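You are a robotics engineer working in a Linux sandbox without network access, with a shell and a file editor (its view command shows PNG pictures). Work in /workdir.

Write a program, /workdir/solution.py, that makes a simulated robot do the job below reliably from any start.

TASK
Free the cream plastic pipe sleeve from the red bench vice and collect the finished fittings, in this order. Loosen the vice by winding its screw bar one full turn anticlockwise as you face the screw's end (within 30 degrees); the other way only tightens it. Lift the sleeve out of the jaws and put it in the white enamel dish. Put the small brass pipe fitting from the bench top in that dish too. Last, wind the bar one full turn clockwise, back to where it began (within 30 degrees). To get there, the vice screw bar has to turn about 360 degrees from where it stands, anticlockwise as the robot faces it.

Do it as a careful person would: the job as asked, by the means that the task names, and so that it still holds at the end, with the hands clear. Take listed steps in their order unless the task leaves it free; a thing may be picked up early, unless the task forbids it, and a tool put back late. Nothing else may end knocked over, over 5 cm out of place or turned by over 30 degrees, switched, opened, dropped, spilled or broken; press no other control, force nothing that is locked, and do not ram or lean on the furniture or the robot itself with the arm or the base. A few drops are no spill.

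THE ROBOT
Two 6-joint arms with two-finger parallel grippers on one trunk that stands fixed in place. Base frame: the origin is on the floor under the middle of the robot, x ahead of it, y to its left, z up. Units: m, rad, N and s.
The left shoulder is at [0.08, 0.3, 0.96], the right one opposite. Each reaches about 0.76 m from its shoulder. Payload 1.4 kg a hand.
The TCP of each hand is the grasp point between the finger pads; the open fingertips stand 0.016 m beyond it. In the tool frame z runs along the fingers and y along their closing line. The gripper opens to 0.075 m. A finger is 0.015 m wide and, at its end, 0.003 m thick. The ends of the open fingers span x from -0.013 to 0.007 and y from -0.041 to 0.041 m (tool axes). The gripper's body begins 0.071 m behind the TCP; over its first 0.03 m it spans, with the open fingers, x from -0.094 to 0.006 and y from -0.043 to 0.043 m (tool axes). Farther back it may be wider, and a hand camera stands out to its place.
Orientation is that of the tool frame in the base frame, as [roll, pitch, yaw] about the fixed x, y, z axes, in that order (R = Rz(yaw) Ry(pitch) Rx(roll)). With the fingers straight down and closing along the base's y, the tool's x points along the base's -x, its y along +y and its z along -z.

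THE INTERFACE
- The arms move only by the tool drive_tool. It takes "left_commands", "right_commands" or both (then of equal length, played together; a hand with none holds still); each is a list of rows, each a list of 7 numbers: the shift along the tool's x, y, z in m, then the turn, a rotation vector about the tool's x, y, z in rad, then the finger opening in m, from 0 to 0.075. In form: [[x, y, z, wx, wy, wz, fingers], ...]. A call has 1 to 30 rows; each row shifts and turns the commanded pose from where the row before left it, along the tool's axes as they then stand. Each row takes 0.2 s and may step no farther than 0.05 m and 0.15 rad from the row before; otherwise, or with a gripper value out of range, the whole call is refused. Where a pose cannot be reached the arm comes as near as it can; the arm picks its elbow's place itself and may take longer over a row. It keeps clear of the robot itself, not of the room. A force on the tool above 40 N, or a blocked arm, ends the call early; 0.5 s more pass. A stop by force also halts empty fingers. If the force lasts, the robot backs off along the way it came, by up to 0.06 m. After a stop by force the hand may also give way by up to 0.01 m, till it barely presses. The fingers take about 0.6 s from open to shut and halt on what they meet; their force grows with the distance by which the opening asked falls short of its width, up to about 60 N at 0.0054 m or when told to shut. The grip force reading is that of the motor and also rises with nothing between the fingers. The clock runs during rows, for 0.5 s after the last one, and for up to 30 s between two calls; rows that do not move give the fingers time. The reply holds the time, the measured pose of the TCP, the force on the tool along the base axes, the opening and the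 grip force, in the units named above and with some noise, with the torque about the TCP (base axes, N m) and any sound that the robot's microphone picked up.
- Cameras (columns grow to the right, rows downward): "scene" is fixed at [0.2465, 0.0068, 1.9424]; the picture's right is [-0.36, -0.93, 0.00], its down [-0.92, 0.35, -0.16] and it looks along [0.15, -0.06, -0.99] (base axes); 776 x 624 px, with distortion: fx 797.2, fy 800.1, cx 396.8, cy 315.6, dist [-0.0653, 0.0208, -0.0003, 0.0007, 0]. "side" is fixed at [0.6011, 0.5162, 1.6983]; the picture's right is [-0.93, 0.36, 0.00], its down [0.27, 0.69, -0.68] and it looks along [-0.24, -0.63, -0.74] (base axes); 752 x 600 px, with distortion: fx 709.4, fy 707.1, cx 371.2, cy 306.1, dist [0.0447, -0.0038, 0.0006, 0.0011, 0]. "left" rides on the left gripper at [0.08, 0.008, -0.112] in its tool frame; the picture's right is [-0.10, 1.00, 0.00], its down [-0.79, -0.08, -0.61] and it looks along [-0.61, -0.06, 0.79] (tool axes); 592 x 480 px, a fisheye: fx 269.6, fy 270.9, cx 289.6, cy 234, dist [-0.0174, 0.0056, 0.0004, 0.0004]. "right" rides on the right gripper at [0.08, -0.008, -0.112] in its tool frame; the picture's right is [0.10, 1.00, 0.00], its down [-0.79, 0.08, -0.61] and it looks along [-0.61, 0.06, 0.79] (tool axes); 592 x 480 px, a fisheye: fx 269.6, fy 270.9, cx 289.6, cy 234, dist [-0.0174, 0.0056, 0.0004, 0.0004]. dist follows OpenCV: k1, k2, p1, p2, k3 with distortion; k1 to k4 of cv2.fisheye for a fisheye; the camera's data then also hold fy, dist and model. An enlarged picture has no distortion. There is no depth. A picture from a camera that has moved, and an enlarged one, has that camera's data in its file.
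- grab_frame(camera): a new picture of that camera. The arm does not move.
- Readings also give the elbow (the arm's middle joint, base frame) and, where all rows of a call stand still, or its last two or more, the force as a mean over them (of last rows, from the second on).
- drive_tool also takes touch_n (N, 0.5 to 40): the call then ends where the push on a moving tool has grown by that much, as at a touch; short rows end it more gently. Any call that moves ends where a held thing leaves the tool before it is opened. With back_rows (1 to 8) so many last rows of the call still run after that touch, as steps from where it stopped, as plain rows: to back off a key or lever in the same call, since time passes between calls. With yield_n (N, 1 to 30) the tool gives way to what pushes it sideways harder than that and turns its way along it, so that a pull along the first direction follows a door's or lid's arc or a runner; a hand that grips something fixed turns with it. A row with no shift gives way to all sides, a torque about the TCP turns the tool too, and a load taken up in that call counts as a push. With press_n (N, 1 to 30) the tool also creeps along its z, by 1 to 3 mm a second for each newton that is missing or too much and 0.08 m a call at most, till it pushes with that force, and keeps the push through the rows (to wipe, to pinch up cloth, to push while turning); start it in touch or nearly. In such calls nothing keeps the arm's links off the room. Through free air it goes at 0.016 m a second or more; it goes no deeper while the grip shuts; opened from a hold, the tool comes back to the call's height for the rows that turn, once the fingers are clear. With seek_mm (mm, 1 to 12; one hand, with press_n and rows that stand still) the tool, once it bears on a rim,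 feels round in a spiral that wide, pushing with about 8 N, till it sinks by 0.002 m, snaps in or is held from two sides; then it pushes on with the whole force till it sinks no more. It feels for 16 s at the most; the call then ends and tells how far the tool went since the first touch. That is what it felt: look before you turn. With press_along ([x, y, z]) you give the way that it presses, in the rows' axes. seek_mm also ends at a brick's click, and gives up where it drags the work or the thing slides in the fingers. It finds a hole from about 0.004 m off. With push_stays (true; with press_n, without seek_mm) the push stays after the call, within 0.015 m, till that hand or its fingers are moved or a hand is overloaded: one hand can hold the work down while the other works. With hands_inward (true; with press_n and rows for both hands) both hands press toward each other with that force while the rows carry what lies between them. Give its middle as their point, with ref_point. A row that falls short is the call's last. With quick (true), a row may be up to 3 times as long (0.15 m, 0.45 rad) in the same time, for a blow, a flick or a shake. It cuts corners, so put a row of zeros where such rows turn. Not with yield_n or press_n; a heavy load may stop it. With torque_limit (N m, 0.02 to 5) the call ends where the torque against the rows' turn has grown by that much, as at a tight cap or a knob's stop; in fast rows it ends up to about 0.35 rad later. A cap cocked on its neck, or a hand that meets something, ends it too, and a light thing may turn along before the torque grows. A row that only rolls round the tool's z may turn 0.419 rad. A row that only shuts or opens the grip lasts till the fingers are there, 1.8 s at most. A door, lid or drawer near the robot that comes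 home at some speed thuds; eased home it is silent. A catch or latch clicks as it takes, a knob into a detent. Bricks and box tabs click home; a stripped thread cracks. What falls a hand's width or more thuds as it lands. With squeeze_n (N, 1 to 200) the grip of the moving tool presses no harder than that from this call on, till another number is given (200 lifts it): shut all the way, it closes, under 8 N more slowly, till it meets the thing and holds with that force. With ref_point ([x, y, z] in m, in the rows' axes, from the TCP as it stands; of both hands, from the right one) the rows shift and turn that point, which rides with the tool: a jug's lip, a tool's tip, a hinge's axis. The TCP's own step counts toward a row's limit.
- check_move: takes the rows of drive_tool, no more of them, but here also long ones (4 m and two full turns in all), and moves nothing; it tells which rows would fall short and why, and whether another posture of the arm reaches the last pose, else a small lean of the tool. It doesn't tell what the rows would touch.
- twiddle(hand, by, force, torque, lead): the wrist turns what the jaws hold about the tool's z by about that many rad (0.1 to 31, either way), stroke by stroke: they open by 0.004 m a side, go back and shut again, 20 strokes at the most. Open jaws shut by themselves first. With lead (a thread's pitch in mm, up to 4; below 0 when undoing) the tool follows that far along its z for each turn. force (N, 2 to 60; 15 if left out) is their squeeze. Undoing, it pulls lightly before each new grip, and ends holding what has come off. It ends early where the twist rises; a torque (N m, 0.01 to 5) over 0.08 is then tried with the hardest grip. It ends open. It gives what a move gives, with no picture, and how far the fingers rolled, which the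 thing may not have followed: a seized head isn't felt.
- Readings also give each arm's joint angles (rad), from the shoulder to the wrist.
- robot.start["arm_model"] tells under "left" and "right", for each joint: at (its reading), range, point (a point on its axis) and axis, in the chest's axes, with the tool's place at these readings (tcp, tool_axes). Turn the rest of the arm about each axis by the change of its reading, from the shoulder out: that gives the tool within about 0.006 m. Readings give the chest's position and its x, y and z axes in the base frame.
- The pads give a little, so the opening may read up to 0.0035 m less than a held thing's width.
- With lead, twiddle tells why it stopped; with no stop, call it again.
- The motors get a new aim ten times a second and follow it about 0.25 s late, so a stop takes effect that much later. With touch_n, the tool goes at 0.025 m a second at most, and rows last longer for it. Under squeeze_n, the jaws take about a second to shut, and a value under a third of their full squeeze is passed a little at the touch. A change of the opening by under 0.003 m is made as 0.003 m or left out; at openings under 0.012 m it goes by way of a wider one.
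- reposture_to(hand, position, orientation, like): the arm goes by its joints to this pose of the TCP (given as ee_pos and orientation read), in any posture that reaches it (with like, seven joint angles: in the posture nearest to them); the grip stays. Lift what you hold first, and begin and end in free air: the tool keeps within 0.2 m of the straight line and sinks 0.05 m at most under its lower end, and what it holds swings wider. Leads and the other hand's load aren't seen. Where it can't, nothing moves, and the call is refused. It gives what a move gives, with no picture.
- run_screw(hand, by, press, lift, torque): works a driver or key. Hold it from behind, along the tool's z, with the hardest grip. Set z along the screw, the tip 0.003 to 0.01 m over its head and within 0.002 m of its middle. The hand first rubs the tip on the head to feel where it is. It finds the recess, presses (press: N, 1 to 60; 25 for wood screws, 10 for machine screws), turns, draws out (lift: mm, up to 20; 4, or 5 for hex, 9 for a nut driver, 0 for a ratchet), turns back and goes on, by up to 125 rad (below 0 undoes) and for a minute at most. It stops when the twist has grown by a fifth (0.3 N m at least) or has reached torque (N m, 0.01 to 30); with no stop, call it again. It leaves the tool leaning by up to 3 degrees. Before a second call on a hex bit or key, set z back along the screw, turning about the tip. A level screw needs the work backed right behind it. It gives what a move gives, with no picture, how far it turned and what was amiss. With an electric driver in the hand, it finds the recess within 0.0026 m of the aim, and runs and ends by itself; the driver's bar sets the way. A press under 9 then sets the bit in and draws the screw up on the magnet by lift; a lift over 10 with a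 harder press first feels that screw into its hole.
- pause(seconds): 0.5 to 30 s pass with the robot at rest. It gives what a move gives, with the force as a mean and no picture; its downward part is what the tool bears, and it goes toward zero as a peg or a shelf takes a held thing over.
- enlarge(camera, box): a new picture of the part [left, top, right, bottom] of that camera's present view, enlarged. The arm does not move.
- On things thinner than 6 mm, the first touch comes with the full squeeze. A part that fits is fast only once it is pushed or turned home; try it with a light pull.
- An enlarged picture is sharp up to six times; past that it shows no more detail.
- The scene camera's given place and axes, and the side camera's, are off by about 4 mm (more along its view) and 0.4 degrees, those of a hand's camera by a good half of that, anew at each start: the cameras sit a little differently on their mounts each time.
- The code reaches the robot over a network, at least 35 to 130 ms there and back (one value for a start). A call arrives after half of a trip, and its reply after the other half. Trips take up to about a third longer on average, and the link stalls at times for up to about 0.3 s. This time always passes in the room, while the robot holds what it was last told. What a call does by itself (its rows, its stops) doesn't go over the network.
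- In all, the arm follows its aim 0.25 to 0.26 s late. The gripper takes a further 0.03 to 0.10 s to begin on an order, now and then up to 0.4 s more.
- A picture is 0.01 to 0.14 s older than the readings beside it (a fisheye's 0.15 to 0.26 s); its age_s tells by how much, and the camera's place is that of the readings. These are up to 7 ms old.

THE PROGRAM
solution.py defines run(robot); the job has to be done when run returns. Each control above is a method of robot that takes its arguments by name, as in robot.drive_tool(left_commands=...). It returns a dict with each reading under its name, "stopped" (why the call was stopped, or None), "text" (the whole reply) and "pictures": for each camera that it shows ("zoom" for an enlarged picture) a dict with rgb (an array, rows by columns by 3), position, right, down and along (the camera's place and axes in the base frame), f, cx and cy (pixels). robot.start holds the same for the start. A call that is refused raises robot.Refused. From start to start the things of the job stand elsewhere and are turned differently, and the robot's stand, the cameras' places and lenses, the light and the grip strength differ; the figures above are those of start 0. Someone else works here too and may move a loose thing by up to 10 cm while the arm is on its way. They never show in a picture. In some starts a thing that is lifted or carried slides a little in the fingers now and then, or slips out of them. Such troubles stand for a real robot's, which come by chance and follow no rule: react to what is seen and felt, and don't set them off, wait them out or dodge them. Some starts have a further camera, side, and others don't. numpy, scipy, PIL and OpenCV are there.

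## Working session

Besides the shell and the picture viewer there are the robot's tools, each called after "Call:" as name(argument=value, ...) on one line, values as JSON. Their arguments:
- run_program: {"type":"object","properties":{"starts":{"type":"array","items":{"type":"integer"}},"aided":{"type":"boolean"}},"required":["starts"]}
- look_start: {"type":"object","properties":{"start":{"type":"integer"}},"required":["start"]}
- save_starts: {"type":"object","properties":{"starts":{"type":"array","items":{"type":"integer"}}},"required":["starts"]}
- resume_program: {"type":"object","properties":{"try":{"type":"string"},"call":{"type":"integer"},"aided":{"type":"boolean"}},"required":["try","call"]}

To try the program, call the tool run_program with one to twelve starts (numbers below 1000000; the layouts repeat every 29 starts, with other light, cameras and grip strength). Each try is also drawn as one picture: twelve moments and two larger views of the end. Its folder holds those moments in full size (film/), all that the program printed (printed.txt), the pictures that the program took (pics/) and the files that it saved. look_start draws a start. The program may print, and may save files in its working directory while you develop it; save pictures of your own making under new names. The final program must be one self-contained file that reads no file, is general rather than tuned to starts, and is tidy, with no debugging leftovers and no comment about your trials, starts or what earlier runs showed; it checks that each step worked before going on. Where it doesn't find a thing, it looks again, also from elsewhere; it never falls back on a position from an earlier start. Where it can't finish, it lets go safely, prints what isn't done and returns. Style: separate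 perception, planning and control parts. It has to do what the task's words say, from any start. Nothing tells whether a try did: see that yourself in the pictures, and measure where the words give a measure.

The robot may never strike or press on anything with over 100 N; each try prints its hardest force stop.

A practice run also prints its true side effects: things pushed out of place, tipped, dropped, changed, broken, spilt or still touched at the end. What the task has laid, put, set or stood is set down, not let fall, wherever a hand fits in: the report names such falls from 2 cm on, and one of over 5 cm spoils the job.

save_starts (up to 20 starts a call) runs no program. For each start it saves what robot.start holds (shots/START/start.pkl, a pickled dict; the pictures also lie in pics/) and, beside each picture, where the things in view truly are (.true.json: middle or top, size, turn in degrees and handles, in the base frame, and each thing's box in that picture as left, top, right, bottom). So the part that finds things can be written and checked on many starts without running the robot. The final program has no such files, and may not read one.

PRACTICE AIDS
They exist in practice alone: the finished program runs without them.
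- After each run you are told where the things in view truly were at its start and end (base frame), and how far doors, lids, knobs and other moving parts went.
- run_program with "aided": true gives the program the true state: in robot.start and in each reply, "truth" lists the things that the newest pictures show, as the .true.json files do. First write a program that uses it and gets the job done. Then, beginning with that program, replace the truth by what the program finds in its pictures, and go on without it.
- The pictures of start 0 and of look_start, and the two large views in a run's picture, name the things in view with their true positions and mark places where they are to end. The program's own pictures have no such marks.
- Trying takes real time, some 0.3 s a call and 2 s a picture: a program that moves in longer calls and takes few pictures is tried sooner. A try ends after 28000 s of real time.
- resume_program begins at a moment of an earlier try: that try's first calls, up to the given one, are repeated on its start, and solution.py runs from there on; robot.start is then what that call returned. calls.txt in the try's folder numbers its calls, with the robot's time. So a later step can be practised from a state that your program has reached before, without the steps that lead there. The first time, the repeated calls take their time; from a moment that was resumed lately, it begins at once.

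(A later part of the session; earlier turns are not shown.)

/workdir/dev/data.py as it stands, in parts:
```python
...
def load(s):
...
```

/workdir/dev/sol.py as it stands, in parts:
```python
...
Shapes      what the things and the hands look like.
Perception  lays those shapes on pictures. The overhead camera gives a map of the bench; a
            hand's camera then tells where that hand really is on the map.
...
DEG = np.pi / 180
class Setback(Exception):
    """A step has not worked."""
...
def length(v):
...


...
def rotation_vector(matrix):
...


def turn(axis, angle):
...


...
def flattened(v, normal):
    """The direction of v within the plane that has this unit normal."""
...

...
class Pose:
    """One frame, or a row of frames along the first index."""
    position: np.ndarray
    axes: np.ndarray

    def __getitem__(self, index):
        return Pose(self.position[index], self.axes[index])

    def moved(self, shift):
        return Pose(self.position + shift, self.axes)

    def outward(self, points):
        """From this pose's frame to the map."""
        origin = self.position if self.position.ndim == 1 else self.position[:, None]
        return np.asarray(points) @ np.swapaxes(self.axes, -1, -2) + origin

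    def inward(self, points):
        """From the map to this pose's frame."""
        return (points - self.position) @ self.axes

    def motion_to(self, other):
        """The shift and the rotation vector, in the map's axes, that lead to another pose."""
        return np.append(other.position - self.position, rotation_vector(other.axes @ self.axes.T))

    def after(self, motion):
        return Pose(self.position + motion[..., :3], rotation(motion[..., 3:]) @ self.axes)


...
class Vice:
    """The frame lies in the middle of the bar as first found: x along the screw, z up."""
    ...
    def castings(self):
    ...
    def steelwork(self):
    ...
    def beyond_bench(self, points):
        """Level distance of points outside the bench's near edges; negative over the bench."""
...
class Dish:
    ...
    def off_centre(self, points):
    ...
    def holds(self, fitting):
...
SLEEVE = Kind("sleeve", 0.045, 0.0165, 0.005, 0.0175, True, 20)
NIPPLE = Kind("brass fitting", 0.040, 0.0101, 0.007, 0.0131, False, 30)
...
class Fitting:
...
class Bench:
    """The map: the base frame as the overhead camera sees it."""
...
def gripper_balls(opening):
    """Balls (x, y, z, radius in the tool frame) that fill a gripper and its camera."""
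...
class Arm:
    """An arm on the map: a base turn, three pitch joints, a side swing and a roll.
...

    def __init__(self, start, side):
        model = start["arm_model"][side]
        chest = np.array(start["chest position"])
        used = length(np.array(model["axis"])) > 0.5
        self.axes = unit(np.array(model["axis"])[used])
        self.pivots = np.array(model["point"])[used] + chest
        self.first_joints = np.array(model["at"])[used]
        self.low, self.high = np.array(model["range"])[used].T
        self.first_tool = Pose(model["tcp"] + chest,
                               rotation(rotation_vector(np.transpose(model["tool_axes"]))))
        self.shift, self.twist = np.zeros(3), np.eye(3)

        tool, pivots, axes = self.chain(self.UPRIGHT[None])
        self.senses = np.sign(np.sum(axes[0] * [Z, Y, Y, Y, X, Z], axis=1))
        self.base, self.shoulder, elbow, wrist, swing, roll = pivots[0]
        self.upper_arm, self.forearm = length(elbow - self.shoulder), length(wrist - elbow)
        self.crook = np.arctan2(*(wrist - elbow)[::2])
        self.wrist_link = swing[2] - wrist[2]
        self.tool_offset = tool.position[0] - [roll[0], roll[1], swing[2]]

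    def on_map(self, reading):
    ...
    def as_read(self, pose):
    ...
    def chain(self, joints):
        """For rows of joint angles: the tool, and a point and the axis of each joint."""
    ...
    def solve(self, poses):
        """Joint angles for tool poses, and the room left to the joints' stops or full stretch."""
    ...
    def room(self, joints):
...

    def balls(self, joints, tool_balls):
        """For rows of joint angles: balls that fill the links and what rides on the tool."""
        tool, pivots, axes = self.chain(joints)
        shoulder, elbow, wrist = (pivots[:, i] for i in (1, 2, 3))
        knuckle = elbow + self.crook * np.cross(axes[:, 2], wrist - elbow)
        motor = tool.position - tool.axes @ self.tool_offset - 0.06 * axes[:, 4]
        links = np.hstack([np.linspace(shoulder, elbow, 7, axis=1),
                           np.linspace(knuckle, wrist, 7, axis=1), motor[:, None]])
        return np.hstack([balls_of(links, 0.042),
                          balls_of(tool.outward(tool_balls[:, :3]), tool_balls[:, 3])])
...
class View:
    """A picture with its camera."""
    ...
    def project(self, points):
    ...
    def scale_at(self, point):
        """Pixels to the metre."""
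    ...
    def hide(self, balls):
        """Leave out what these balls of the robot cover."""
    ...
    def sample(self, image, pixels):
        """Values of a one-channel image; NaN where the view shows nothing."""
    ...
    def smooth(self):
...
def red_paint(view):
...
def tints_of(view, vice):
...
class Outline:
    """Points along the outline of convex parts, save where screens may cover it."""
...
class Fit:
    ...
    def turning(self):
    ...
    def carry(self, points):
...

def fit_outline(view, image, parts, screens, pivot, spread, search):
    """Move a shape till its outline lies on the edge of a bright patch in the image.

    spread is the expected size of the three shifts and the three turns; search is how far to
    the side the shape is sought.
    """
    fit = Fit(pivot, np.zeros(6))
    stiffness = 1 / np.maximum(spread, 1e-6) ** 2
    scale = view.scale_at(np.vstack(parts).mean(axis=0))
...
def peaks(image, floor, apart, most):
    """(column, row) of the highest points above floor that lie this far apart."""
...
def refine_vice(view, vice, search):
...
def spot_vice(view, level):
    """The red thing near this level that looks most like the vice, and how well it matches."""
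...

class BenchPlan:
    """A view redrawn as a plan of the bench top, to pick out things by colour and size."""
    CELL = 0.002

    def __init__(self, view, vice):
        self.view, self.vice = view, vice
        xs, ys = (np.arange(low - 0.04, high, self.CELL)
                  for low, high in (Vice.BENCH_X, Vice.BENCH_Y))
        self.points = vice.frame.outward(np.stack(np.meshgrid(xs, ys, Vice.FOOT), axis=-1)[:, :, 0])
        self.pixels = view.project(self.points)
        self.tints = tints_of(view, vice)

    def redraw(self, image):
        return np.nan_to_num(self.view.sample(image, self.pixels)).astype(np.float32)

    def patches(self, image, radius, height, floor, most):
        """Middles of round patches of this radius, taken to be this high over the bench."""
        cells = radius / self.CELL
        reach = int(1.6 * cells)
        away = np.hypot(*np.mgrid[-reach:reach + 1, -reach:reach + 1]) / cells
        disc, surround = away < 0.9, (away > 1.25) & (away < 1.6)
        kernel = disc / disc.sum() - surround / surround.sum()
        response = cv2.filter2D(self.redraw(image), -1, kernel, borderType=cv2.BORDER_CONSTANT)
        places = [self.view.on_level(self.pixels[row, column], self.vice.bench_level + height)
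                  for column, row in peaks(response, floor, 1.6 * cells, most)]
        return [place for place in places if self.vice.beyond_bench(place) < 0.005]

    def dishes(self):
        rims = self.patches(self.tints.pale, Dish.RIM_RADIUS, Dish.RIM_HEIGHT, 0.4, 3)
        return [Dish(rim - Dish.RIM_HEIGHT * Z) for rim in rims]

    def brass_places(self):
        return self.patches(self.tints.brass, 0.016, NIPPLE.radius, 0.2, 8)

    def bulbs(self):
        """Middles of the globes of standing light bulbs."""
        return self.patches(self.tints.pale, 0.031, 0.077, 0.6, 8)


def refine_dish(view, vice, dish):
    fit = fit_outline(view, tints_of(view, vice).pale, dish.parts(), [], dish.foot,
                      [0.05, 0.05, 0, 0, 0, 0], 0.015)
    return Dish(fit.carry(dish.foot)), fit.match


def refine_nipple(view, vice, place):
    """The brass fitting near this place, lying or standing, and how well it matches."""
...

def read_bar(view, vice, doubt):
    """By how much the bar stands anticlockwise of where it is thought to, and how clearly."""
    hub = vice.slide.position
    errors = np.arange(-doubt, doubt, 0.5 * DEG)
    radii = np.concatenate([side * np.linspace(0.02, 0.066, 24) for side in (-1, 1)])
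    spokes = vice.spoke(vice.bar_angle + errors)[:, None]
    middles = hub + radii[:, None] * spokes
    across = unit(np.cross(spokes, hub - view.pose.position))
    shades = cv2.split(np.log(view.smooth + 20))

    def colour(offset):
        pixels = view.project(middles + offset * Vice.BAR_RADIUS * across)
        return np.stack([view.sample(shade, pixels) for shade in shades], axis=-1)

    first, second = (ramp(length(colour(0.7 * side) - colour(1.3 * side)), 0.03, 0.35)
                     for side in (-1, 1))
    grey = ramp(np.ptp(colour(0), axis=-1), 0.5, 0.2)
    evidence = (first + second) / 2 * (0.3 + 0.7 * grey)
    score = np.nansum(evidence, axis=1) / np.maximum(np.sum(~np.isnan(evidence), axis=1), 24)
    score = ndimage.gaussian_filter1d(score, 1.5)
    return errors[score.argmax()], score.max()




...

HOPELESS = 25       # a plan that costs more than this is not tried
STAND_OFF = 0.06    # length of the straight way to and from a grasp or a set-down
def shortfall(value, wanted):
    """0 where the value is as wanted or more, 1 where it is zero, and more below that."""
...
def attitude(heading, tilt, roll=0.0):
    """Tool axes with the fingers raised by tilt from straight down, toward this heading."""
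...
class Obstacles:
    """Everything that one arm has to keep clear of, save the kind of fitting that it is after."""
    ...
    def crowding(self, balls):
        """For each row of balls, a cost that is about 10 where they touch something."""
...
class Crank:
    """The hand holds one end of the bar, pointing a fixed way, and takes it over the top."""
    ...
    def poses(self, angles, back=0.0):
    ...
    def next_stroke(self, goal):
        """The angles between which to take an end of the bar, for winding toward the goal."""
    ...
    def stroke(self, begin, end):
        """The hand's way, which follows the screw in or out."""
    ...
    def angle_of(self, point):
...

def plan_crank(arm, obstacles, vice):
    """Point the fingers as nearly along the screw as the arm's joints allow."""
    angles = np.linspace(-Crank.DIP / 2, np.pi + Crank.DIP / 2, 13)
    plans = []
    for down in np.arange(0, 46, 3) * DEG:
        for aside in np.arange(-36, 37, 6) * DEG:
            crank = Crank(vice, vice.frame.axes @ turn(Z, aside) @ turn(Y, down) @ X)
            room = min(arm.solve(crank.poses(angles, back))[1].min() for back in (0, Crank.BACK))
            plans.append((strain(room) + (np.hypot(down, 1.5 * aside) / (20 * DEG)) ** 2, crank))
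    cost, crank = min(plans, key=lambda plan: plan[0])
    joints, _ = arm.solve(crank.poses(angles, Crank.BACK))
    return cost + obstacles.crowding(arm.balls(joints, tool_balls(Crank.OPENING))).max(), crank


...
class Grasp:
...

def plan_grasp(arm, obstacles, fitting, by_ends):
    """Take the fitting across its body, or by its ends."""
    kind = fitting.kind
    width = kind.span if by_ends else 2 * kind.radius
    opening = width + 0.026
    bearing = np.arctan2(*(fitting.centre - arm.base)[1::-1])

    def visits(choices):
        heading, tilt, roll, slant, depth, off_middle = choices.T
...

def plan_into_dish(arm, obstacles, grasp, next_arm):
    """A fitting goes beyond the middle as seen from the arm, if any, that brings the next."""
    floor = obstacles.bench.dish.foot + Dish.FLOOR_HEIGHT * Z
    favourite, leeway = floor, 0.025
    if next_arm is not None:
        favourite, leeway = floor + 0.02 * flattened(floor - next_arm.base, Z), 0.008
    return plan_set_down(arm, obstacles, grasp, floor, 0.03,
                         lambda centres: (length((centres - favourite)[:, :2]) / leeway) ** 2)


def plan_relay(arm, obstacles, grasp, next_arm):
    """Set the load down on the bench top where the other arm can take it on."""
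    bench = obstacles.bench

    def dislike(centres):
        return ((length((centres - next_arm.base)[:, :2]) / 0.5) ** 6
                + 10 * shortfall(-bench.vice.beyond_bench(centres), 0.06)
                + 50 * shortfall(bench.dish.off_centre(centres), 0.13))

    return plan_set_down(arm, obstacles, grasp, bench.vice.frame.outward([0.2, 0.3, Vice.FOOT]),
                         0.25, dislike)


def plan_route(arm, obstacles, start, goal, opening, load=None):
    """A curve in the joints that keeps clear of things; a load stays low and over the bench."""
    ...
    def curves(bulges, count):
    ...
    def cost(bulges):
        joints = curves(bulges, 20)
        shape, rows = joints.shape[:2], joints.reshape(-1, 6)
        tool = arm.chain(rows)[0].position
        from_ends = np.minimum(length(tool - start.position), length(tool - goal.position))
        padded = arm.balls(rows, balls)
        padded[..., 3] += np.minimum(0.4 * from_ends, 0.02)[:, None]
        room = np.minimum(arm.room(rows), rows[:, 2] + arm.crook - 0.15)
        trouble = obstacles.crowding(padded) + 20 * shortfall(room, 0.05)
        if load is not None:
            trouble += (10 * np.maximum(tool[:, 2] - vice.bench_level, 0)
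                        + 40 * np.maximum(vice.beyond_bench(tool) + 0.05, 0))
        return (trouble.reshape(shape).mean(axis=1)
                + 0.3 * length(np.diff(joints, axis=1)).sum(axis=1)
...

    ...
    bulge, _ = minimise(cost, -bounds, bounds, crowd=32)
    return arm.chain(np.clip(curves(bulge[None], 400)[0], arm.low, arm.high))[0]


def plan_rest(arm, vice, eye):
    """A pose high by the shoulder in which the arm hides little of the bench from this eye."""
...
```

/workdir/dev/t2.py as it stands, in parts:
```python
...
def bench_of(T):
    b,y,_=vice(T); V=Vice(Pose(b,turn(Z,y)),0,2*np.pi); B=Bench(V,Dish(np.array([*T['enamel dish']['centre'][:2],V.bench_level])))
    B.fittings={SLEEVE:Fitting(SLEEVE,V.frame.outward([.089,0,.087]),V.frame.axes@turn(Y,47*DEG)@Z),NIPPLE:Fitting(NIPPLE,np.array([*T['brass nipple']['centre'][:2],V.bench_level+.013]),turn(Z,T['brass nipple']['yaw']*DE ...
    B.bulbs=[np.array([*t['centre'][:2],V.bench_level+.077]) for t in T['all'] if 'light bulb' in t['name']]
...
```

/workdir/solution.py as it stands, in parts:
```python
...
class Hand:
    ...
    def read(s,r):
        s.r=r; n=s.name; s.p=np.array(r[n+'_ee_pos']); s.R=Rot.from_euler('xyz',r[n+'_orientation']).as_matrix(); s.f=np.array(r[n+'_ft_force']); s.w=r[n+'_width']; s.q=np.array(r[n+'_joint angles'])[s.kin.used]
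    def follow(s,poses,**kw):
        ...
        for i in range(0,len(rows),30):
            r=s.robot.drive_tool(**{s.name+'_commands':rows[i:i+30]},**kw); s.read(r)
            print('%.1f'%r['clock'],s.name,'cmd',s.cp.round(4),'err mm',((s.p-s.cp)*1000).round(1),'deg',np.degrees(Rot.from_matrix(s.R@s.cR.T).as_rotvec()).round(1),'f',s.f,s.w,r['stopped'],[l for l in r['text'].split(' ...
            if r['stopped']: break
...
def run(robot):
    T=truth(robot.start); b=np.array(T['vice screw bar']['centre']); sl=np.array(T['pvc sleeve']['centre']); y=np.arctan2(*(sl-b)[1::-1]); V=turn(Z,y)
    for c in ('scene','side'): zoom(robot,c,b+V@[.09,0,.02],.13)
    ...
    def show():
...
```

```bash
cd /workdir/src && python3 - <<'E'
s=open('a_shapes.py').read()
s=s.replace('''        self.wrist_link = swing[2] - wrist[2]
''','''        self.low[2] = 0.12 - self.crook     # the elbow stays a little bent
        self.wrist_link = swing[2] - wrist[2]
''')
s=s.replace('''    def balls(self, joints, tool_balls):''','''    def within_reach(self, poses):
        """A row of poses, each drawn back to the joints' stops if it lies past them."""
        return self.chain(np.clip(self.solve(poses)[0], self.low + 0.01, self.high - 0.01))[0]

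    def balls(self, joints, tool_balls):''')
open('a_shapes.py','w').write(s)
s=open('d_plan.py').read()
s=s.replace('''        room = np.minimum(arm.room(rows), rows[:, 2] + arm.crook - 0.15)
        trouble = obstacles.crowding(padded) + 20 * shortfall(room, 0.05)
''','''        trouble = obstacles.crowding(padded) + 20 * shortfall(arm.room(rows), 0.05)
''').replace("curves(bulge[None], 400)","curves(bulge[None], 2000)").replace("HOPELESS = 25 ","HOPELESS = 80 ")
s+='''

def plan_lookout(arm, vice):
    """A pose high over the bench's edge, from which the hand's camera sees the top."""
    heading = np.arctan2(*(vice.frame.outward([0.3, 0.25, 0]) - arm.base)[1::-1])
    return Pose(arm.base + turn(Z, heading) @ [0.42, 0, 0.24], attitude(heading, 1.0))
'''
open('d_plan.py','w').write(s)

s=open('b_see.py').read()
if not s.startswith('\n'): s='\n\n'+s
a=s.index('class BenchPlan:'); b=s.index('def refine_dish')
s=s[:a]+'''class BenchPlan:
    """A view redrawn as a plan of the bench, to pick out things by colour and size."""
    CELL = 0.002

    def __init__(self, view, vice, height):
        self.view, self.vice = view, vice
        xs, ys = (np.arange(low - 0.04, high, self.CELL)
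                  for low, high in (Vice.BENCH_X, Vice.BENCH_Y))
        grid = np.stack(np.meshgrid(xs, ys, Vice.FOOT + height), axis=-1)[:, :, 0]
        self.points = vice.frame.outward(grid)
        self.pixels = view.project(self.points)

    def redraw(self, image):
        return self.view.sample(image, self.pixels).astype(np.float32)

    def places(self, response, floor, apart, most):
        """The highest points of a response that lie over the bench."""
        response = np.where(self.vice.beyond_bench(self.points) < 0.005, response, floor)
        return [self.points[row, column]
                for column, row in peaks(response, floor, apart / self.CELL, most)]

    def patches(self, image, radius, floor, most):
        """Middles of round patches of this radius."""
        cells = radius / self.CELL
        reach = int(1.6 * cells)
        away = np.hypot(*np.mgrid[-reach:reach + 1, -reach:reach + 1]) / cells
        disc, surround = away < 0.9, (away > 1.25) & (away < 1.6)
        kernel = disc / disc.sum() - surround / surround.sum()
        response = cv2.filter2D(np.nan_to_num(self.redraw(image)), -1, kernel,
                                borderType=cv2.BORDER_CONSTANT)
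        return self.places(response, floor, 1.6 * radius, most)


def unexplained(view, bench):
    """1 in the pixels that show none of the things of the job, else 0."""
    parts = bench.vice.castings() + bench.vice.steelwork()
    for thing in filter(None, [bench.dish, *bench.fittings.values()]):
        parts += thing.parts()
    mask = np.ones(view.hidden.shape, np.float32)
    for part in parts:
        corners = cv2.convexHull(view.project(part).astype(np.int32))
        cv2.fillConvexPoly(mask, corners, 0)
        cv2.polylines(mask, [corners], True, 0, 7)
    return mask


def find_bulbs(view, bench):
    """White blobs as wide as a bulb's globe, also where they are only partly in view."""
    plan = BenchPlan(view, bench.vice, Bench.BULB_MIDDLE)
    pale = plan.redraw(tints_of(view, bench.vice).pale * unexplained(view, bench))
    depth = ndimage.distance_transform_edt(~(pale < 0.5)) * plan.CELL
    solid = ndimage.binary_erosion(pale > 0.5, iterations=4)
    return plan.places(depth * solid, 0.019, 1.5 * Bench.BULB_RADIUS, 8)


def find_clutter(view, bench):
    plan = BenchPlan(view, bench.vice, 0.01)
    covered = plan.redraw((1 - tints_of(view, bench.vice).wood) * unexplained(view, bench)) > 0.7
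    covered &= bench.vice.beyond_bench(plan.points) < -0.02
    return plan.points[::3, ::3][ndimage.binary_opening(covered, iterations=3)[::3, ::3]]


'''+s[b:]
s+='''

class Eyes:
    """Takes the pictures, keeps the map up to date and places the hands on it."""
    GOOD_MATCH = 0.5

    def __init__(self, robot, hands):
        self.robot, self.hands = robot, hands
        self.fixed = [name for name in ("scene", "side") if name in robot.start["pictures"]]
        self.shifts = {name: np.zeros(3) for name in self.fixed}
        self.bench = None

    def view(self, camera, box=None):
        if box is None:
            view = View(self.robot.grab_frame(camera=camera)["pictures"][camera])
        else:
            view = View(self.robot.enlarge(camera=camera, box=box)["pictures"]["zoom"])
        if camera in self.fixed:
            view.pose = view.pose.moved(self.shifts[camera])
        else:
            hand = self.hands[camera]
            view.pose = Pose(hand.pose.outward(hand.reading.inward(view.pose.position)),
                             hand.pose.axes @ hand.reading.axes.T @ view.pose.axes)
        for hand in self.hands.values():
            view.hide(hand.balls())
        return view

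    def close_up(self, camera, view, point, reach):
        """An enlarged view of the surroundings of a point; a hand's camera is close enough."""
        if camera not in self.fixed:
            return view
        half = min(reach * view.scale_at(point), view.size.min() / 2)
        middle = np.clip(view.project(point), half, view.size - half)
        return self.view(camera, [int(value) for value in (*(middle - half), *(middle + half))])

    def best(self, fits):
        """The first thing that matches very well, else the best that matches well, or None."""
        best, best_match = None, self.GOOD_MATCH
        for thing, match in fits:
            if match > best_match:
                best, best_match = thing, match
            if match > 0.7:
                break
        return best

    def find_vice(self):
        """Begin the map, from the first fixed camera that shows the vice."""
        for camera in self.fixed:
            view = self.view(camera)
            vice, _ = spot_vice(view, self.robot.start["chest position"][2])
            if vice is not None:
                near = self.close_up(camera, view, vice.frame.outward(0.11 * X), 0.16)
                vice = self.best([refine_vice(near, vice, 0.01)])
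            if vice is not None:
                self.bench = Bench(vice)
                self.note_obstacles(view)
                return True
        return False

    def note_obstacles(self, view):
        """Take over what the view shows of them, and keep those that it does not show."""
        bench = self.bench

        def renewed(old, new):
            old = np.reshape(old, (-1, 3))
            return [*old[np.isnan(view.sample(view.smooth[..., 0], view.project(old)))], *new]

        bench.bulbs = renewed(bench.bulbs, find_bulbs(view, bench))
        bench.clutter = renewed(bench.clutter, find_clutter(view, bench))

    def survey(self, camera, kinds):
        """Add the dish and these fittings to the map, where they are missing from it."""
        bench, view = self.bench, self.view(camera)
        if camera == "side":
            fit = self.fit_vice(view, view.pose.position, [0.02, 0.02, 0.02, 0, 0, 0])
            if fit.match > self.GOOD_MATCH:
                self.shifts[camera] -= fit.motion[:3]
                view.pose = view.pose.moved(-fit.motion[:3])
        if bench.dish is None:
            bench.dish = self.best(self.dishes(camera, view))
        for kind in set(kinds) - set(bench.fittings):
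            seek = self.sleeves if kind is SLEEVE else self.nipples
            fitting = self.best(seek(camera, view))
            if fitting is not None:
                bench.fittings[kind] = fitting
        if camera == "scene":
            self.note_obstacles(view)

    def dishes(self, camera, view):
        vice = self.bench.vice
        plan = BenchPlan(view, vice, Dish.RIM_HEIGHT)
        for rim in plan.patches(tints_of(view, vice).pale, Dish.RIM_RADIUS, 0.3, 3):
            yield refine_dish(view, vice, Dish(rim - Dish.RIM_HEIGHT * Z))

    def nipples(self, camera, view):
        vice = self.bench.vice
        plan = BenchPlan(view, vice, NIPPLE.radius)
        for place in plan.patches(tints_of(view, vice).brass, 0.016, 0.2, 5):
            yield refine_nipple(self.close_up(camera, view, place, 0.11), vice, place)

    def sleeves(self, camera, view):
        return []

    def fit_vice(self, view, pivot, spread):
        vice = self.bench.vice
        screens = vice.steelwork()
        if SLEEVE in self.bench.fittings:
            screens += self.bench.fittings[SLEEVE].parts()
        return fit_outline(view, red_paint(view), vice.castings(), screens, pivot, spread, 0.04)

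    def place_hand(self, hand, landmark):
        """Correct the hand's place on the map by how its camera sees the landmark.

        Gives the corrected view, or None if the landmark is not where the map has it.
        """
        view, tool, arm = self.view(hand.side), hand.pose, hand.arm
        if landmark is self.bench.vice:
            fit = self.fit_vice(view, tool.position, [0.012, 0.012, 0.012, 0.05, 0.05, 0.05])
        else:
            tints = tints_of(view, self.bench.vice)
            image = tints.brass if landmark is self.bench.fittings.get(NIPPLE) else tints.pale
            fit = fit_outline(view, image, landmark.parts(), [], tool.position,
                              [0.012, 0.012, 0.008, 0.01, 0.01, 0.02], 0.03)
        shift = arm.shift - fit.motion[:3]
        if fit.match < self.GOOD_MATCH or length(shift) > 0.035:
            return None
        arm.shift = shift
        arm.twist = arm.twist @ tool.axes.T @ fit.turning.T @ tool.axes
        view.pose = Pose(hand.pose.outward(tool.inward(view.pose.position)),
                         fit.turning.T @ view.pose.axes)
        return view
'''
open('b_see.py','w').write(s)
E
cat > e_control.py <<'E'


# ======================================================================================
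# Control
# ======================================================================================

class Hand:
    """Drives one arm to poses on the map."""
    BRISK, STEADY, GENTLE = 0.03, 0.02, 0.008   # longest shift in a row
    LONGEST_TURN = 0.11

    def __init__(self, robot, side):
        self.robot, self.side, self.arm = robot, side, Arm(robot.start, side)
        self.reading, self.width = self.readings(robot.start)
        self.command, self.opening = self.reading, min(self.width, 0.075)
        self.load = None    # the fitting in the fingers, in the tool frame

    def readings(self, reply):
        axes = Rotation.from_euler("xyz", reply[f"{self.side}_orientation"]).as_matrix()
        return Pose(np.array(reply[f"{self.side}_ee_pos"]), axes), reply[f"{self.side}_width"]

    @property
    def pose(self):
        return self.arm.on_map(self.reading)

    @property
    def aim(self):
        return self.arm.on_map(self.command)

    def balls(self):
        balls = gripper_balls(self.width)
        if self.load is not None:
            balls = np.vstack([balls, [*self.load.centre, 0.6 * self.load.kind.span]])
        return self.arm.balls(self.arm.solve(self.pose[None])[0], balls)[0]

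    def send(self, commands, **options):
        """Rows are steps from one commanded pose to the next."""
        for first in range(0, len(commands), 30):
            rows = []
            for command in commands[first:first + 30]:
                step = self.command.motion_to(command).reshape(2, 3) @ self.command.axes
                rows.append([*step.ravel().tolist(), float(self.opening)])
                self.command = command
            reply = self.robot.drive_tool(**{f"{self.side}_commands": rows}, **options)
            self.reading, self.width = self.readings(reply)
            if reply["stopped"]:
                self.command = self.reading
                raise Setback(reply["stopped"])

    def follow(self, path, pace):
        """Go along a dense row of poses, easing in and out."""
        path = self.arm.as_read(self.arm.within_reach(path))
        turns = rotation_vector(path.axes[1:] @ np.swapaxes(path.axes[:-1], 1, 2))
        run = np.cumsum(np.maximum(length(np.diff(path.position, axis=0)) / pace,
                                   length(turns) / self.LONGEST_TURN))
        strides = np.array([0.3, 0.6, *np.ones(max(int(run[-1]) - 1, 0)), 0.6, 0.35, 0.15])
        marks = np.searchsorted(run, np.cumsum(strides)[:-1] / strides.sum() * run[-1])
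        self.send([path[mark] for mark in (*marks, -1)])

    def move_by(self, motion, pace=GENTLE):
        self.follow(self.aim.after(np.outer(np.linspace(0, 1, 300), motion)), pace)

    def shift_by(self, shift):
        self.move_by(np.append(shift, np.zeros(3)))

    def reach(self, goal, tolerance=0.002):
        """Go straight to the goal, then make up for what the soft joints leave wanting."""
        self.move_by(self.pose.motion_to(goal))
        for _ in range(3):
            miss = self.pose.motion_to(goal)
            if length(miss[:3]) < tolerance:
                return
            self.move_by(miss * min(0.8, 0.005 / length(miss[:3])))
        if length(goal.position - self.pose.position) > 0.015:
            raise Setback(f"the {self.side} hand is held up")

    def open_to(self, opening):
        self.opening, self.load = min(opening, 0.075), None
        self.send([self.command])

    def squeeze(self, force):
        self.opening = 0.0
        self.send([self.command], squeeze_n=force)
E
cat > f_job.py <<'E'


# ======================================================================================
# Job
# ======================================================================================

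class Job:
    ATTEMPTS = 8
    ANGLE_TOLERANCE = 9 * DEG

    def __init__(self, robot):
        self.hands = {side: Hand(robot, side) for side in ("right", "left")}
        self.eyes = Eyes(robot, self.hands)
        self.overhead = np.array(robot.start["pictures"]["scene"]["position"])
        self.bar_touched = False

    @property
    def bench(self):
        return self.eyes.bench

    def other(self, hand):
        return next(other for other in self.hands.values() if other is not hand)

    def obstacles(self, hand, after=None):
        return Obstacles(self.bench, self.other(hand).balls(), after)

    def travel(self, hand, goal):
        route = plan_route(hand.arm, self.obstacles(hand), hand.aim, goal, hand.width, hand.load)
        hand.follow(route, Hand.BRISK if hand.load is None else Hand.STEADY)

    def rest_hands(self):
        for hand in self.hands.values():
            rest = plan_rest(hand.arm, self.bench.vice, self.overhead)
            if length(rest.position - hand.pose.position) > 0.06:
                self.travel(hand, rest)

    def get_ready(self):
        if not self.eyes.find_vice():
            for hand in self.hands.values():
                hand.shift_by(0.08 * flattened(hand.arm.base - hand.pose.position, Z))
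            if not self.eyes.find_vice():
                raise Setback("the vice is not seen")
        self.look_over([SLEEVE, NIPPLE])
        self.rest_hands()
        self.eyes.find_vice()
        self.look_over([SLEEVE, NIPPLE])

    def mapped(self, kinds):
        return self.bench.dish is not None and all(kind in self.bench.fittings for kind in kinds)

    def look_over(self, kinds):
        """Map the dish and these fittings afresh with the fixed cameras."""
        self.bench.dish = None
        for kind in kinds:
            self.bench.fittings.pop(kind, None)
        for camera in self.eyes.fixed:
            if not self.mapped(kinds):
                self.eyes.survey(camera, kinds)

    def search_for(self, kind):
        """Look with the hands out of the way, and then from each hand over the bench."""
        self.rest_hands()
        self.look_over([SLEEVE, NIPPLE])
        for hand in self.hands.values():
            if not self.mapped([kind]):
                self.travel(hand, plan_lookout(hand.arm, self.bench.vice))
                for camera in ("scene", hand.side):
                    self.eyes.survey(camera, [kind])
                self.rest_hands()
        if not self.mapped([kind]):
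            raise Setback(f"the {kind.name if self.bench.dish else 'dish'} is not seen")

    def wind(self, goal):
        """Wind the screw, stroke by stroke, till it is seen to stand at this turn."""
        vice = self.bench.vice
        self.rest_hands()
        _, crank, hand = min(((*plan_crank(hand.arm, self.obstacles(hand), vice), hand)
                              for hand in self.hands.values()), key=lambda plan: plan[0])
        for _ in range(self.ATTEMPTS):
            try:
                hand.open_to(Crank.OPENING)
                self.make_stroke(hand, crank, goal)
                self.sight_bar(hand)
                if abs(goal - vice.wound) < self.ANGLE_TOLERANCE:
                    return
            except Setback as setback:
                print(f"Winding: {setback}.")
        raise Setback(f"the bar stands at {vice.wound / DEG:.0f} degrees")

    def sight_bar(self, hand):
        """Place the hand by the vice and read the bar, from farther back if need be."""
        vice = self.bench.vice
        for _ in range(3):
            view = self.eyes.place_hand(hand, vice)
            error, clarity = read_bar(view, vice, np.pi / 2) if view else (0, 0)
            if clarity > 0.55:
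                if self.bar_touched:
                    vice.wound += error
                else:
                    vice.first_angle += error
                return
            hand.shift_by(0.01 * Z - 0.015 * hand.pose.axes[:, 2])
        raise Setback("the screw bar is not seen")

    def make_stroke(self, hand, crank, goal):
        vice = self.bench.vice
        for back in (Crank.BACK,) if self.bar_touched else (1.7 * Crank.BACK, Crank.BACK):
            expected, _ = crank.next_stroke(goal)
            self.travel(hand, crank.poses(expected, back))
            self.sight_bar(hand)
        begin, end = crank.next_stroke(goal)
        if abs(goal - vice.wound) < self.ANGLE_TOLERANCE or abs(begin - expected) > 20 * DEG:
            return
        hand.reach(crank.poses(begin, 0.7 * Crank.BACK), 0.004)
        self.bar_touched = True
        try:
            hand.reach(crank.poses(begin))
            hand.squeeze(Crank.SQUEEZE)
            if not Vice.BAR_RADIUS < hand.width < 4 * Vice.BAR_RADIUS:
                raise Setback("the fingers missed the bar")
            hand.follow(crank.stroke(begin, end), Hand.GENTLE)
        finally:
            vice.wound += crank.angle_of(hand.pose.position) - begin
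            hand.open_to(Crank.OPENING)
            hand.shift_by(-Crank.BACK * crank.pointing)

    def collect(self, kind):
        """Bring the fitting to the dish, anew after any mishap, till it is seen to lie there."""
        for _ in range(self.ATTEMPTS):
            self.search_for(kind)
            fitting = self.bench.fittings[kind]
            if self.bench.dish.holds(fitting):
                return
            hand, grasp = self.choose_grasp(fitting)
            try:
                self.pick(hand, grasp, fitting)
                self.put(hand, grasp)
            except Setback as setback:
                print(f"Collecting the {kind.name}: {setback}.")
                hand.open_to(grasp.opening)
        raise Setback(f"the {kind.name} did not reach the dish")

    def choose_grasp(self, fitting):
        plans = []
        for hand in self.hands.values():
            obstacles = self.obstacles(hand, fitting.kind)
            for by_ends in (False,) if fitting.kind.hollow else (False, True):
                cost, grasp = plan_grasp(hand.arm, obstacles, fitting, by_ends)
                if cost < HOPELESS:
                    plans.append((cost + self.choose_set_down(hand, grasp)[0], hand, grasp))
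        cost, hand, grasp = min(plans, key=lambda plan: plan[0], default=(np.inf, None, None))
        if cost > 2 * HOPELESS:
            raise Setback(f"neither hand can take the {fitting.kind.name} to the dish")
        return hand, grasp

    def choose_set_down(self, hand, grasp):
        """In the dish or, if only the other arm reaches that well, on the bench for that arm."""
        bench, other = self.bench, self.other(hand)
        obstacles, next_arm = self.obstacles(hand, grasp.load.kind), None
        if grasp.load.kind is SLEEVE and NIPPLE in bench.fittings:
            next_arm = min(hand.arm, other.arm,
                           key=lambda arm: length(arm.base - bench.fittings[NIPPLE].centre))
        plan = plan_into_dish(hand.arm, obstacles, grasp, next_arm)
        if plan[0] > 20 and bench.dish.off_centre(other.arm.base) < bench.dish.off_centre(hand.arm.base):
            cost, visit, fitting = plan_relay(hand.arm, obstacles, grasp, other.arm)
            if cost + 20 < plan[0]:
                return cost + 20, visit, fitting
        return plan

    def pick(self, hand, grasp, fitting):
        visit, kind, vice = grasp.visit, fitting.kind, self.bench.vice
        landmark = vice if fitting.centre[2] > vice.frame.position[2] else fitting
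        hand.open_to(grasp.opening)
        self.travel(hand, visit.back(STAND_OFF))
        if not self.eyes.place_hand(hand, landmark):
            raise Setback("it is not where it was")
        hand.reach(visit.back(0.55 * STAND_OFF), 0.003)
        if not self.eyes.place_hand(hand, landmark):
            raise Setback("it is not where it was")
        hand.reach(visit.pose)
        hand.squeeze(kind.squeeze)
        if hand.width < 1.4 * kind.body_radius:
            raise Setback("the fingers missed it")
        hand.load = grasp.load
        del self.bench.fittings[kind]
        hand.shift_by(STAND_OFF * visit.away)

    def put(self, hand, grasp):
        for _ in range(3):
            _, visit, fitting = self.choose_set_down(hand, grasp)
            self.travel(hand, visit.back(STAND_OFF))
            if hand.width < 1.4 * fitting.kind.body_radius:
                raise Setback("it slipped from the fingers")
            dish = self.bench.dish
            if not dish.holds(fitting) or self.eyes.place_hand(hand, dish):
                break
            self.look_over([])
            if self.bench.dish is None:
                self.eyes.survey(hand.side, [])
            if self.bench.dish is None:
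                self.bench.dish = dish
        hand.reach(visit.back(0.3 * STAND_OFF), 0.003)
        hand.reach(visit.pose, 0.003)
        hand.open_to(hand.width + 0.014)
        self.bench.fittings[fitting.kind] = fitting
        hand.shift_by(STAND_OFF * visit.away)


def run(robot):
    job = Job(robot)
    steps = [("find the vice", job.get_ready),
             ("loosen the vice", lambda: job.wind(2 * np.pi)),
             ("put the sleeve in the dish", lambda: job.collect(SLEEVE)),
             ("put the brass fitting in the dish", lambda: job.collect(NIPPLE)),
             ("wind the bar back", lambda: job.wind(0.0)),
             ("take the hands clear", job.rest_hands)]
    for number, (_, step) in enumerate(steps):
        try:
            step()
        except (Setback, robot.Refused) as trouble:
            print(f"Not done: {', '.join(name for name, _ in steps[number:])} ({trouble}).")
            job.rest_hands()
            return
E
cat > z_debug.py <<'E'


# ---- development hook ----
import time as _t, pickle as _pk, traceback as _tb
np.set_printoptions(precision=1,suppress=True,linewidth=200)
_L=open('log.txt','w'); _S={'clock':0,'T':{},'n':0,'job':None,'k':0}
def _log(*a): print('%5.1f #%d'%(_S['clock'],_S['n']),*a,file=_L,flush=True)
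def _truth(r):
    for t in r.get('truth') or []: _S['T'][t['name']]=t
def _tv(name):
    T=_S['T']
    if name not in T or 'b' not in _S: return None
    return 1000*(np.array(T[name]['centre'])-_S['b'])@_S['V']
class _R:
    def __init__(s,r):
        s._r=r; s.start=r.start; s.Refused=r.Refused; _truth(r.start); T=_S['T']
        if 'pvc sleeve' in T:
            b=np.array(T['vice screw bar']['centre']); _S['b']=b; _S['V']=turn(Z,np.arctan2(*(T['pvc sleeve']['centre']-b)[1::-1]))
    def __getattr__(s,n):
        def f(**k):
            _S['n']+=1; r=getattr(s._r,n)(**k); _S['clock']=r.get('clock',_S['clock']); _truth(r); _S['r']=r
            if n=='drive_tool':
                x=[l[:260] for l in r['text'].split('\n') if not l.startswith(('left_','right_','chest','clock')) and 'allow a turn' not in l and l.strip()]
                if x: _log('TEXT',x)
            return r
        return f
def _wrap(o,name,after=None,before=None):
    f=o[name] if isinstance(o,dict) else getattr(o,name)
    def g(*a,**k):
        if before: before(*a,**k)
        r=f(*a,**k)
        if after: after(r,*a,**k)
        return r
    o.__setitem__(name,g) if isinstance(o,dict) else setattr(o,name,g)
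def _vf(p): return 1000*_S['job'].bench.vice.frame.inward(p)
def _sent(r,h,c,**k):
    m=h.command.motion_to(h.reading); _log('   send',h.side[0],len(c),'at',_vf(h.pose.position) if _S['job'].bench else '','err',m[:3]*1000,m[3:]/DEG,'f',np.array(_S['r'][h.side+'_ft_force']),'w %.4f'%h.width)
_wrap(Hand,'send',_sent)
_wrap(Hand,'reach',lambda r,h,g,*a:_log('  reach miss',h.pose.motion_to(g)*[1e3,1e3,1e3,57,57,57]))
def _fit(f,view,image,parts,screens,pivot,spread,search):
    _S['fit']=f
    if view.fisheye or view.focal[0]>1300:
        im=view.rgb[:,:,::-1].copy(); im[view.hidden>0]//=2
        for ps,sc,c in ((parts,screens,(255,128,0)),([f.carry(p) for p in parts],[f.carry(p) for p in screens],(0,255,0))):
            for p in Outline(view,ps,sc).pixels: cv2.circle(im,tuple(map(int,np.round(p))),1,c,-1)
        cv2.putText(im,'%d %.2f'%(_S['n'],f.match),(5,im.shape[0]-10),0,.8,(0,255,255),2); cv2.imwrite('fit%03d.jpg'%_S['n'],im)
_wrap(globals(),'fit_outline',_fit)
def _viewed(v,e,cam,box=None):
    b=e.bench
    if b: _pk.dump(dict(cam=cam,pose=(v.pose.position,v.pose.axes),hidden=cv2.imencode('.png',v.hidden)[1],vice=(b.vice.frame.position,b.vice.frame.axes,b.vice.first_angle,b.vice.wound),dish=None if b.dish is None else b.dish.foot,fit={k.name:(f.centre,f.axis) for k,f in b.fittings.items()},T=dict(_S['T']),b=_S.get('b'),V=_S.get('V'),lm=_S.pop('lm',None),tool=(e.hands[cam].pose.position,e.hands[cam].pose.axes) if cam in e.hands else None),open('view%03d.pkl'%_S['n'],'wb'))
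_wrap(Eyes,'view',_viewed)
def _nm(l): return l.kind.name if isinstance(l,Fitting) else type(l).__name__
_wrap(Eyes,'place_hand',lambda r,e,h,l,*a:_log(' PLACE' if r else ' NOPLACE',h.side,_nm(l),'%.2f'%_S['fit'].match,_S['fit'].motion*[1e3,1e3,1e3,57,57,57],'shift',h.arm.shift*1e3,'twist',rotation_vector(h.arm.twist)/DEG),lambda e,h,l,*a:_S.update(lm=_nm(l)))
_wrap(globals(),'read_bar',lambda r,v,vice,*d:_log(' BAR thought %.1f read %.1f clarity %.2f true %.1f'%(vice.bar_angle/DEG,(vice.bar_angle+r[0])/DEG,r[1],_S['T'].get('vice screw bar',{}).get('now',np.nan)-2160)))
def _surv(r,e,cam,*a):
    b=e.bench; A=b.vice.frame.axes
    _log('SURVEY',cam,'dish',b.dish and _vf(b.dish.foot+.018*Z),_tv('enamel dish'),*[x for k,n in ((SLEEVE,'pvc sleeve'),(NIPPLE,'brass nipple')) for x in ('|',k.name,*((_vf(b.fittings[k].centre),b.fittings[k].axis@A) if k in b.fittings else ['NONE']),_tv(n),_S['T'].get(n,{}).get('tilt'))],'bulbs',len(b.bulbs),'clutter',len(b.clutter))
_wrap(Eyes,'survey',_surv)
_wrap(Eyes,'find_vice',lambda r,e:_log('VICE',r,e.bench and e.bench.vice.frame.position*1e3,e.bench and (e.bench.vice.frame.position-_S.get('b',np.nan))*1e3))
def _tl(p): return 'tilt %d incl %d'%(np.degrees(np.arccos(-p.axes[2,2])),np.degrees(np.arcsin(p.axes[2,1])))
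_wrap(globals(),'plan_grasp',lambda r,arm,o,f,e:_log(' grasp','LR'[int(arm.base[1]<0)],e,'%.1f'%r[0],_tl(r[1].visit.pose),r[1].load.centre*1e3))
for _n in ('plan_into_dish','plan_relay'): _wrap(globals(),_n,lambda r,arm,*a,_n=_n:_log(' ',_n,'LR'[int(arm.base[1]<0)],'%.1f'%r[0],_tl(r[1].pose),_vf(r[2].centre),r[2].axis))
_wrap(globals(),'plan_crank',lambda r,arm,o,v:_log(' crank','LR'[int(arm.base[1]<0)],'%.1f'%r[0],100*r[1].pointing@v.frame.axes))
for _n in ('wind','collect','pick','put','make_stroke','search_for'): _wrap(Job,_n,None,lambda j,*a,_n=_n:_log('==',_n,getattr(a[0],'side',getattr(a[0],'name',''))))
_wrap(Job,'__init__',None,lambda j,r:_S.update(job=j))
_wrap(Setback,'__init__',None,lambda s,m:_log('SETBACK',m))
if not hasattr(Eyes,'SLEEVES_DONE') and 'refine_sleeve' not in globals():
    def _sl(e,cam,view):
        t=_S['T']['pvc sleeve']; V=e.bench.vice; c=V.frame.outward(_tv('pvc sleeve')/1000); e.close_up(cam,view,c,.11)
        ax=V.frame.axes@turn(Y,t['tilt']*DEG)@Z if c[2]>V.frame.position[2] else turn(Z,t.get('yaw',0)*DEG)@turn(Y,t.get('tilt',0)*DEG)@Z
        return [(Fitting(SLEEVE,c,ax),1)]
    Eyes.sleeves=_sl
_run=run
def run(robot):
    t=_t.process_time()
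    try: _run(_R(robot))
    except Exception: _log('CRASH',_tb.format_exc()); raise
    _log('END cpu %.0f'%(_t.process_time()-t))
E
cd .. && cat > build.sh <<'E'
#!/bin/bash
cd /workdir; cat src/a_shapes.py src/b_see.py src/d_plan.py src/e_control.py src/f_job.py > dev/sol.py
if [ "$1" = final ]; then cp dev/sol.py solution.py; else cat dev/sol.py src/z_debug.py > solution.py; fi
python3 -m pyflakes dev/sol.py 2>/dev/null; python3 -c "import ast;ast.parse(open('solution.py').read())"; wc -l dev/sol.py
E
chmod +x build.sh; ./build.sh
```

```text
1456 dev/sol.py
```

Call:
run_program(starts=[0], aided=true)

```text
start 0: the program ran to its end; ended at 236 s after 147 calls; force stops 0; side effects: none; picture: runs/009_start0/film.png
truly, at the start (base frame, m): vice screw bar middle [0.374, -0.187, 0.947], turned to 2160.0 degrees (shut 0.0, open 200.0); pvc sleeve middle [0.466, -0.196, 1.037], turned -5.0 degrees; enamel dish middle [0.555, -0.023, 0.919], turned -96.0 degrees; brass nipple middle [0.58, 0.129, 0.914], turned -20.0 degrees; vice jaw middle [0.449, -0.194, 0.971], slid to 0.036 (shut 0.0, open 0.08); compressor switch middle [0.545, -0.529, 0.712], turned to -0.0 degrees (shut 0.0, open 44.0); pipe coupling middle [0.624, 0.466, 0.919], turned -5.0 degrees; light bulb middle [0.651, 0.159, 0.954], turned -5.0 degrees; compressor relief valve middle [0.539, -0.589, 0.703], slid to -0.0 (shut 0.0, open 0.003); pipe coupling middle [0.632, 0.524, 0.919], turned -5.0 degrees; water pump pliers middle [0.726, 0.332, 0.747], turned -5.0 degrees; pliers drawer middle [0.733, 0.332, 0.753], slid to 0.0 (shut 0.0, open 0.3); pipe coupling middle [0.642, 0.579, 0.919], turned -5.0 degrees; blown light bulb middle [0.688, 0.065, 0.954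], turned -5.0 degrees; light bulb middle [0.741, 0.151, 0.954], turned -5.0 degrees; pipe welder switch middle [0.745, 0.562, 0.951], turned to -0.0 degrees (shut 0.0, open 44.0)
truly, at the end (base frame, m): vice screw bar middle [0.368, -0.187, 0.947], turned to 2511.8 degrees (shut 0.0, open 200.0); pvc sleeve middle [0.572, -0.031, 0.922], turned 57.0 degrees; enamel dish middle [0.555, -0.023, 0.919], turned -96.0 degrees; brass nipple middle [0.538, -0.004, 0.919], turned -40.0 degrees; vice jaw middle [0.443, -0.194, 0.971], slid to 0.0419 (shut 0.0, open 0.08); light bulb middle [0.651, 0.159, 0.954], turned -5.0 degrees; pipe coupling middle [0.624, 0.466, 0.919], turned -5.0 degrees
truly, parts that move: vice screw bar turns from 0 (shut) to 200 (open) degrees: 2160 at the start, 2160 to 2511.8 on the way, 2511.8 at the end; vice jaw slides from 0 (shut) to 80 (open) mm: 36 at the start, 36 to 41.9 on the way, 41.9 at the end; compressor switch turns from 0 (shut) to 44 (open) degrees: -0 at the start, -0 to -0 on the way, -0 at the end; compressor relief valve slides from 0 (shut) to 3 (open) mm: -0 at the start, -0 to -0 on the way, -0 at the end; pliers drawer slides from 0 (shut) to 300 (open) mm: 0 at the start, 0 to 0 on the way, 0 at the end; pipe welder switch turns from 0 (shut) to 44 (open) degrees: -0 at the start, -0 to -0 on the way, -0 at the end; bench grinder switch turns from -7 (shut) to 7 (open) degrees: -7 at the start, -7 to -7 on the way, -7 at the end; bench grinder wheels turns from 0 (shut) to 180 (open) degrees: 0 at the start, 0 to 0 on the way, 0 at the end
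Winding: stopped in row 8 (right hand): the held thing left the tool; the commanded pose is now the measured one.
Winding: stopped in row 18 (right hand): the held thing left the tool; the commanded pose is now the measured one.
Winding: stopped in row 16 (right hand): the held thing left the tool; the commanded pose is now the measured one.
Not done: put the brass fitting in the dish, wind the bar back, take the hands clear (the brass fitting is not seen).
```

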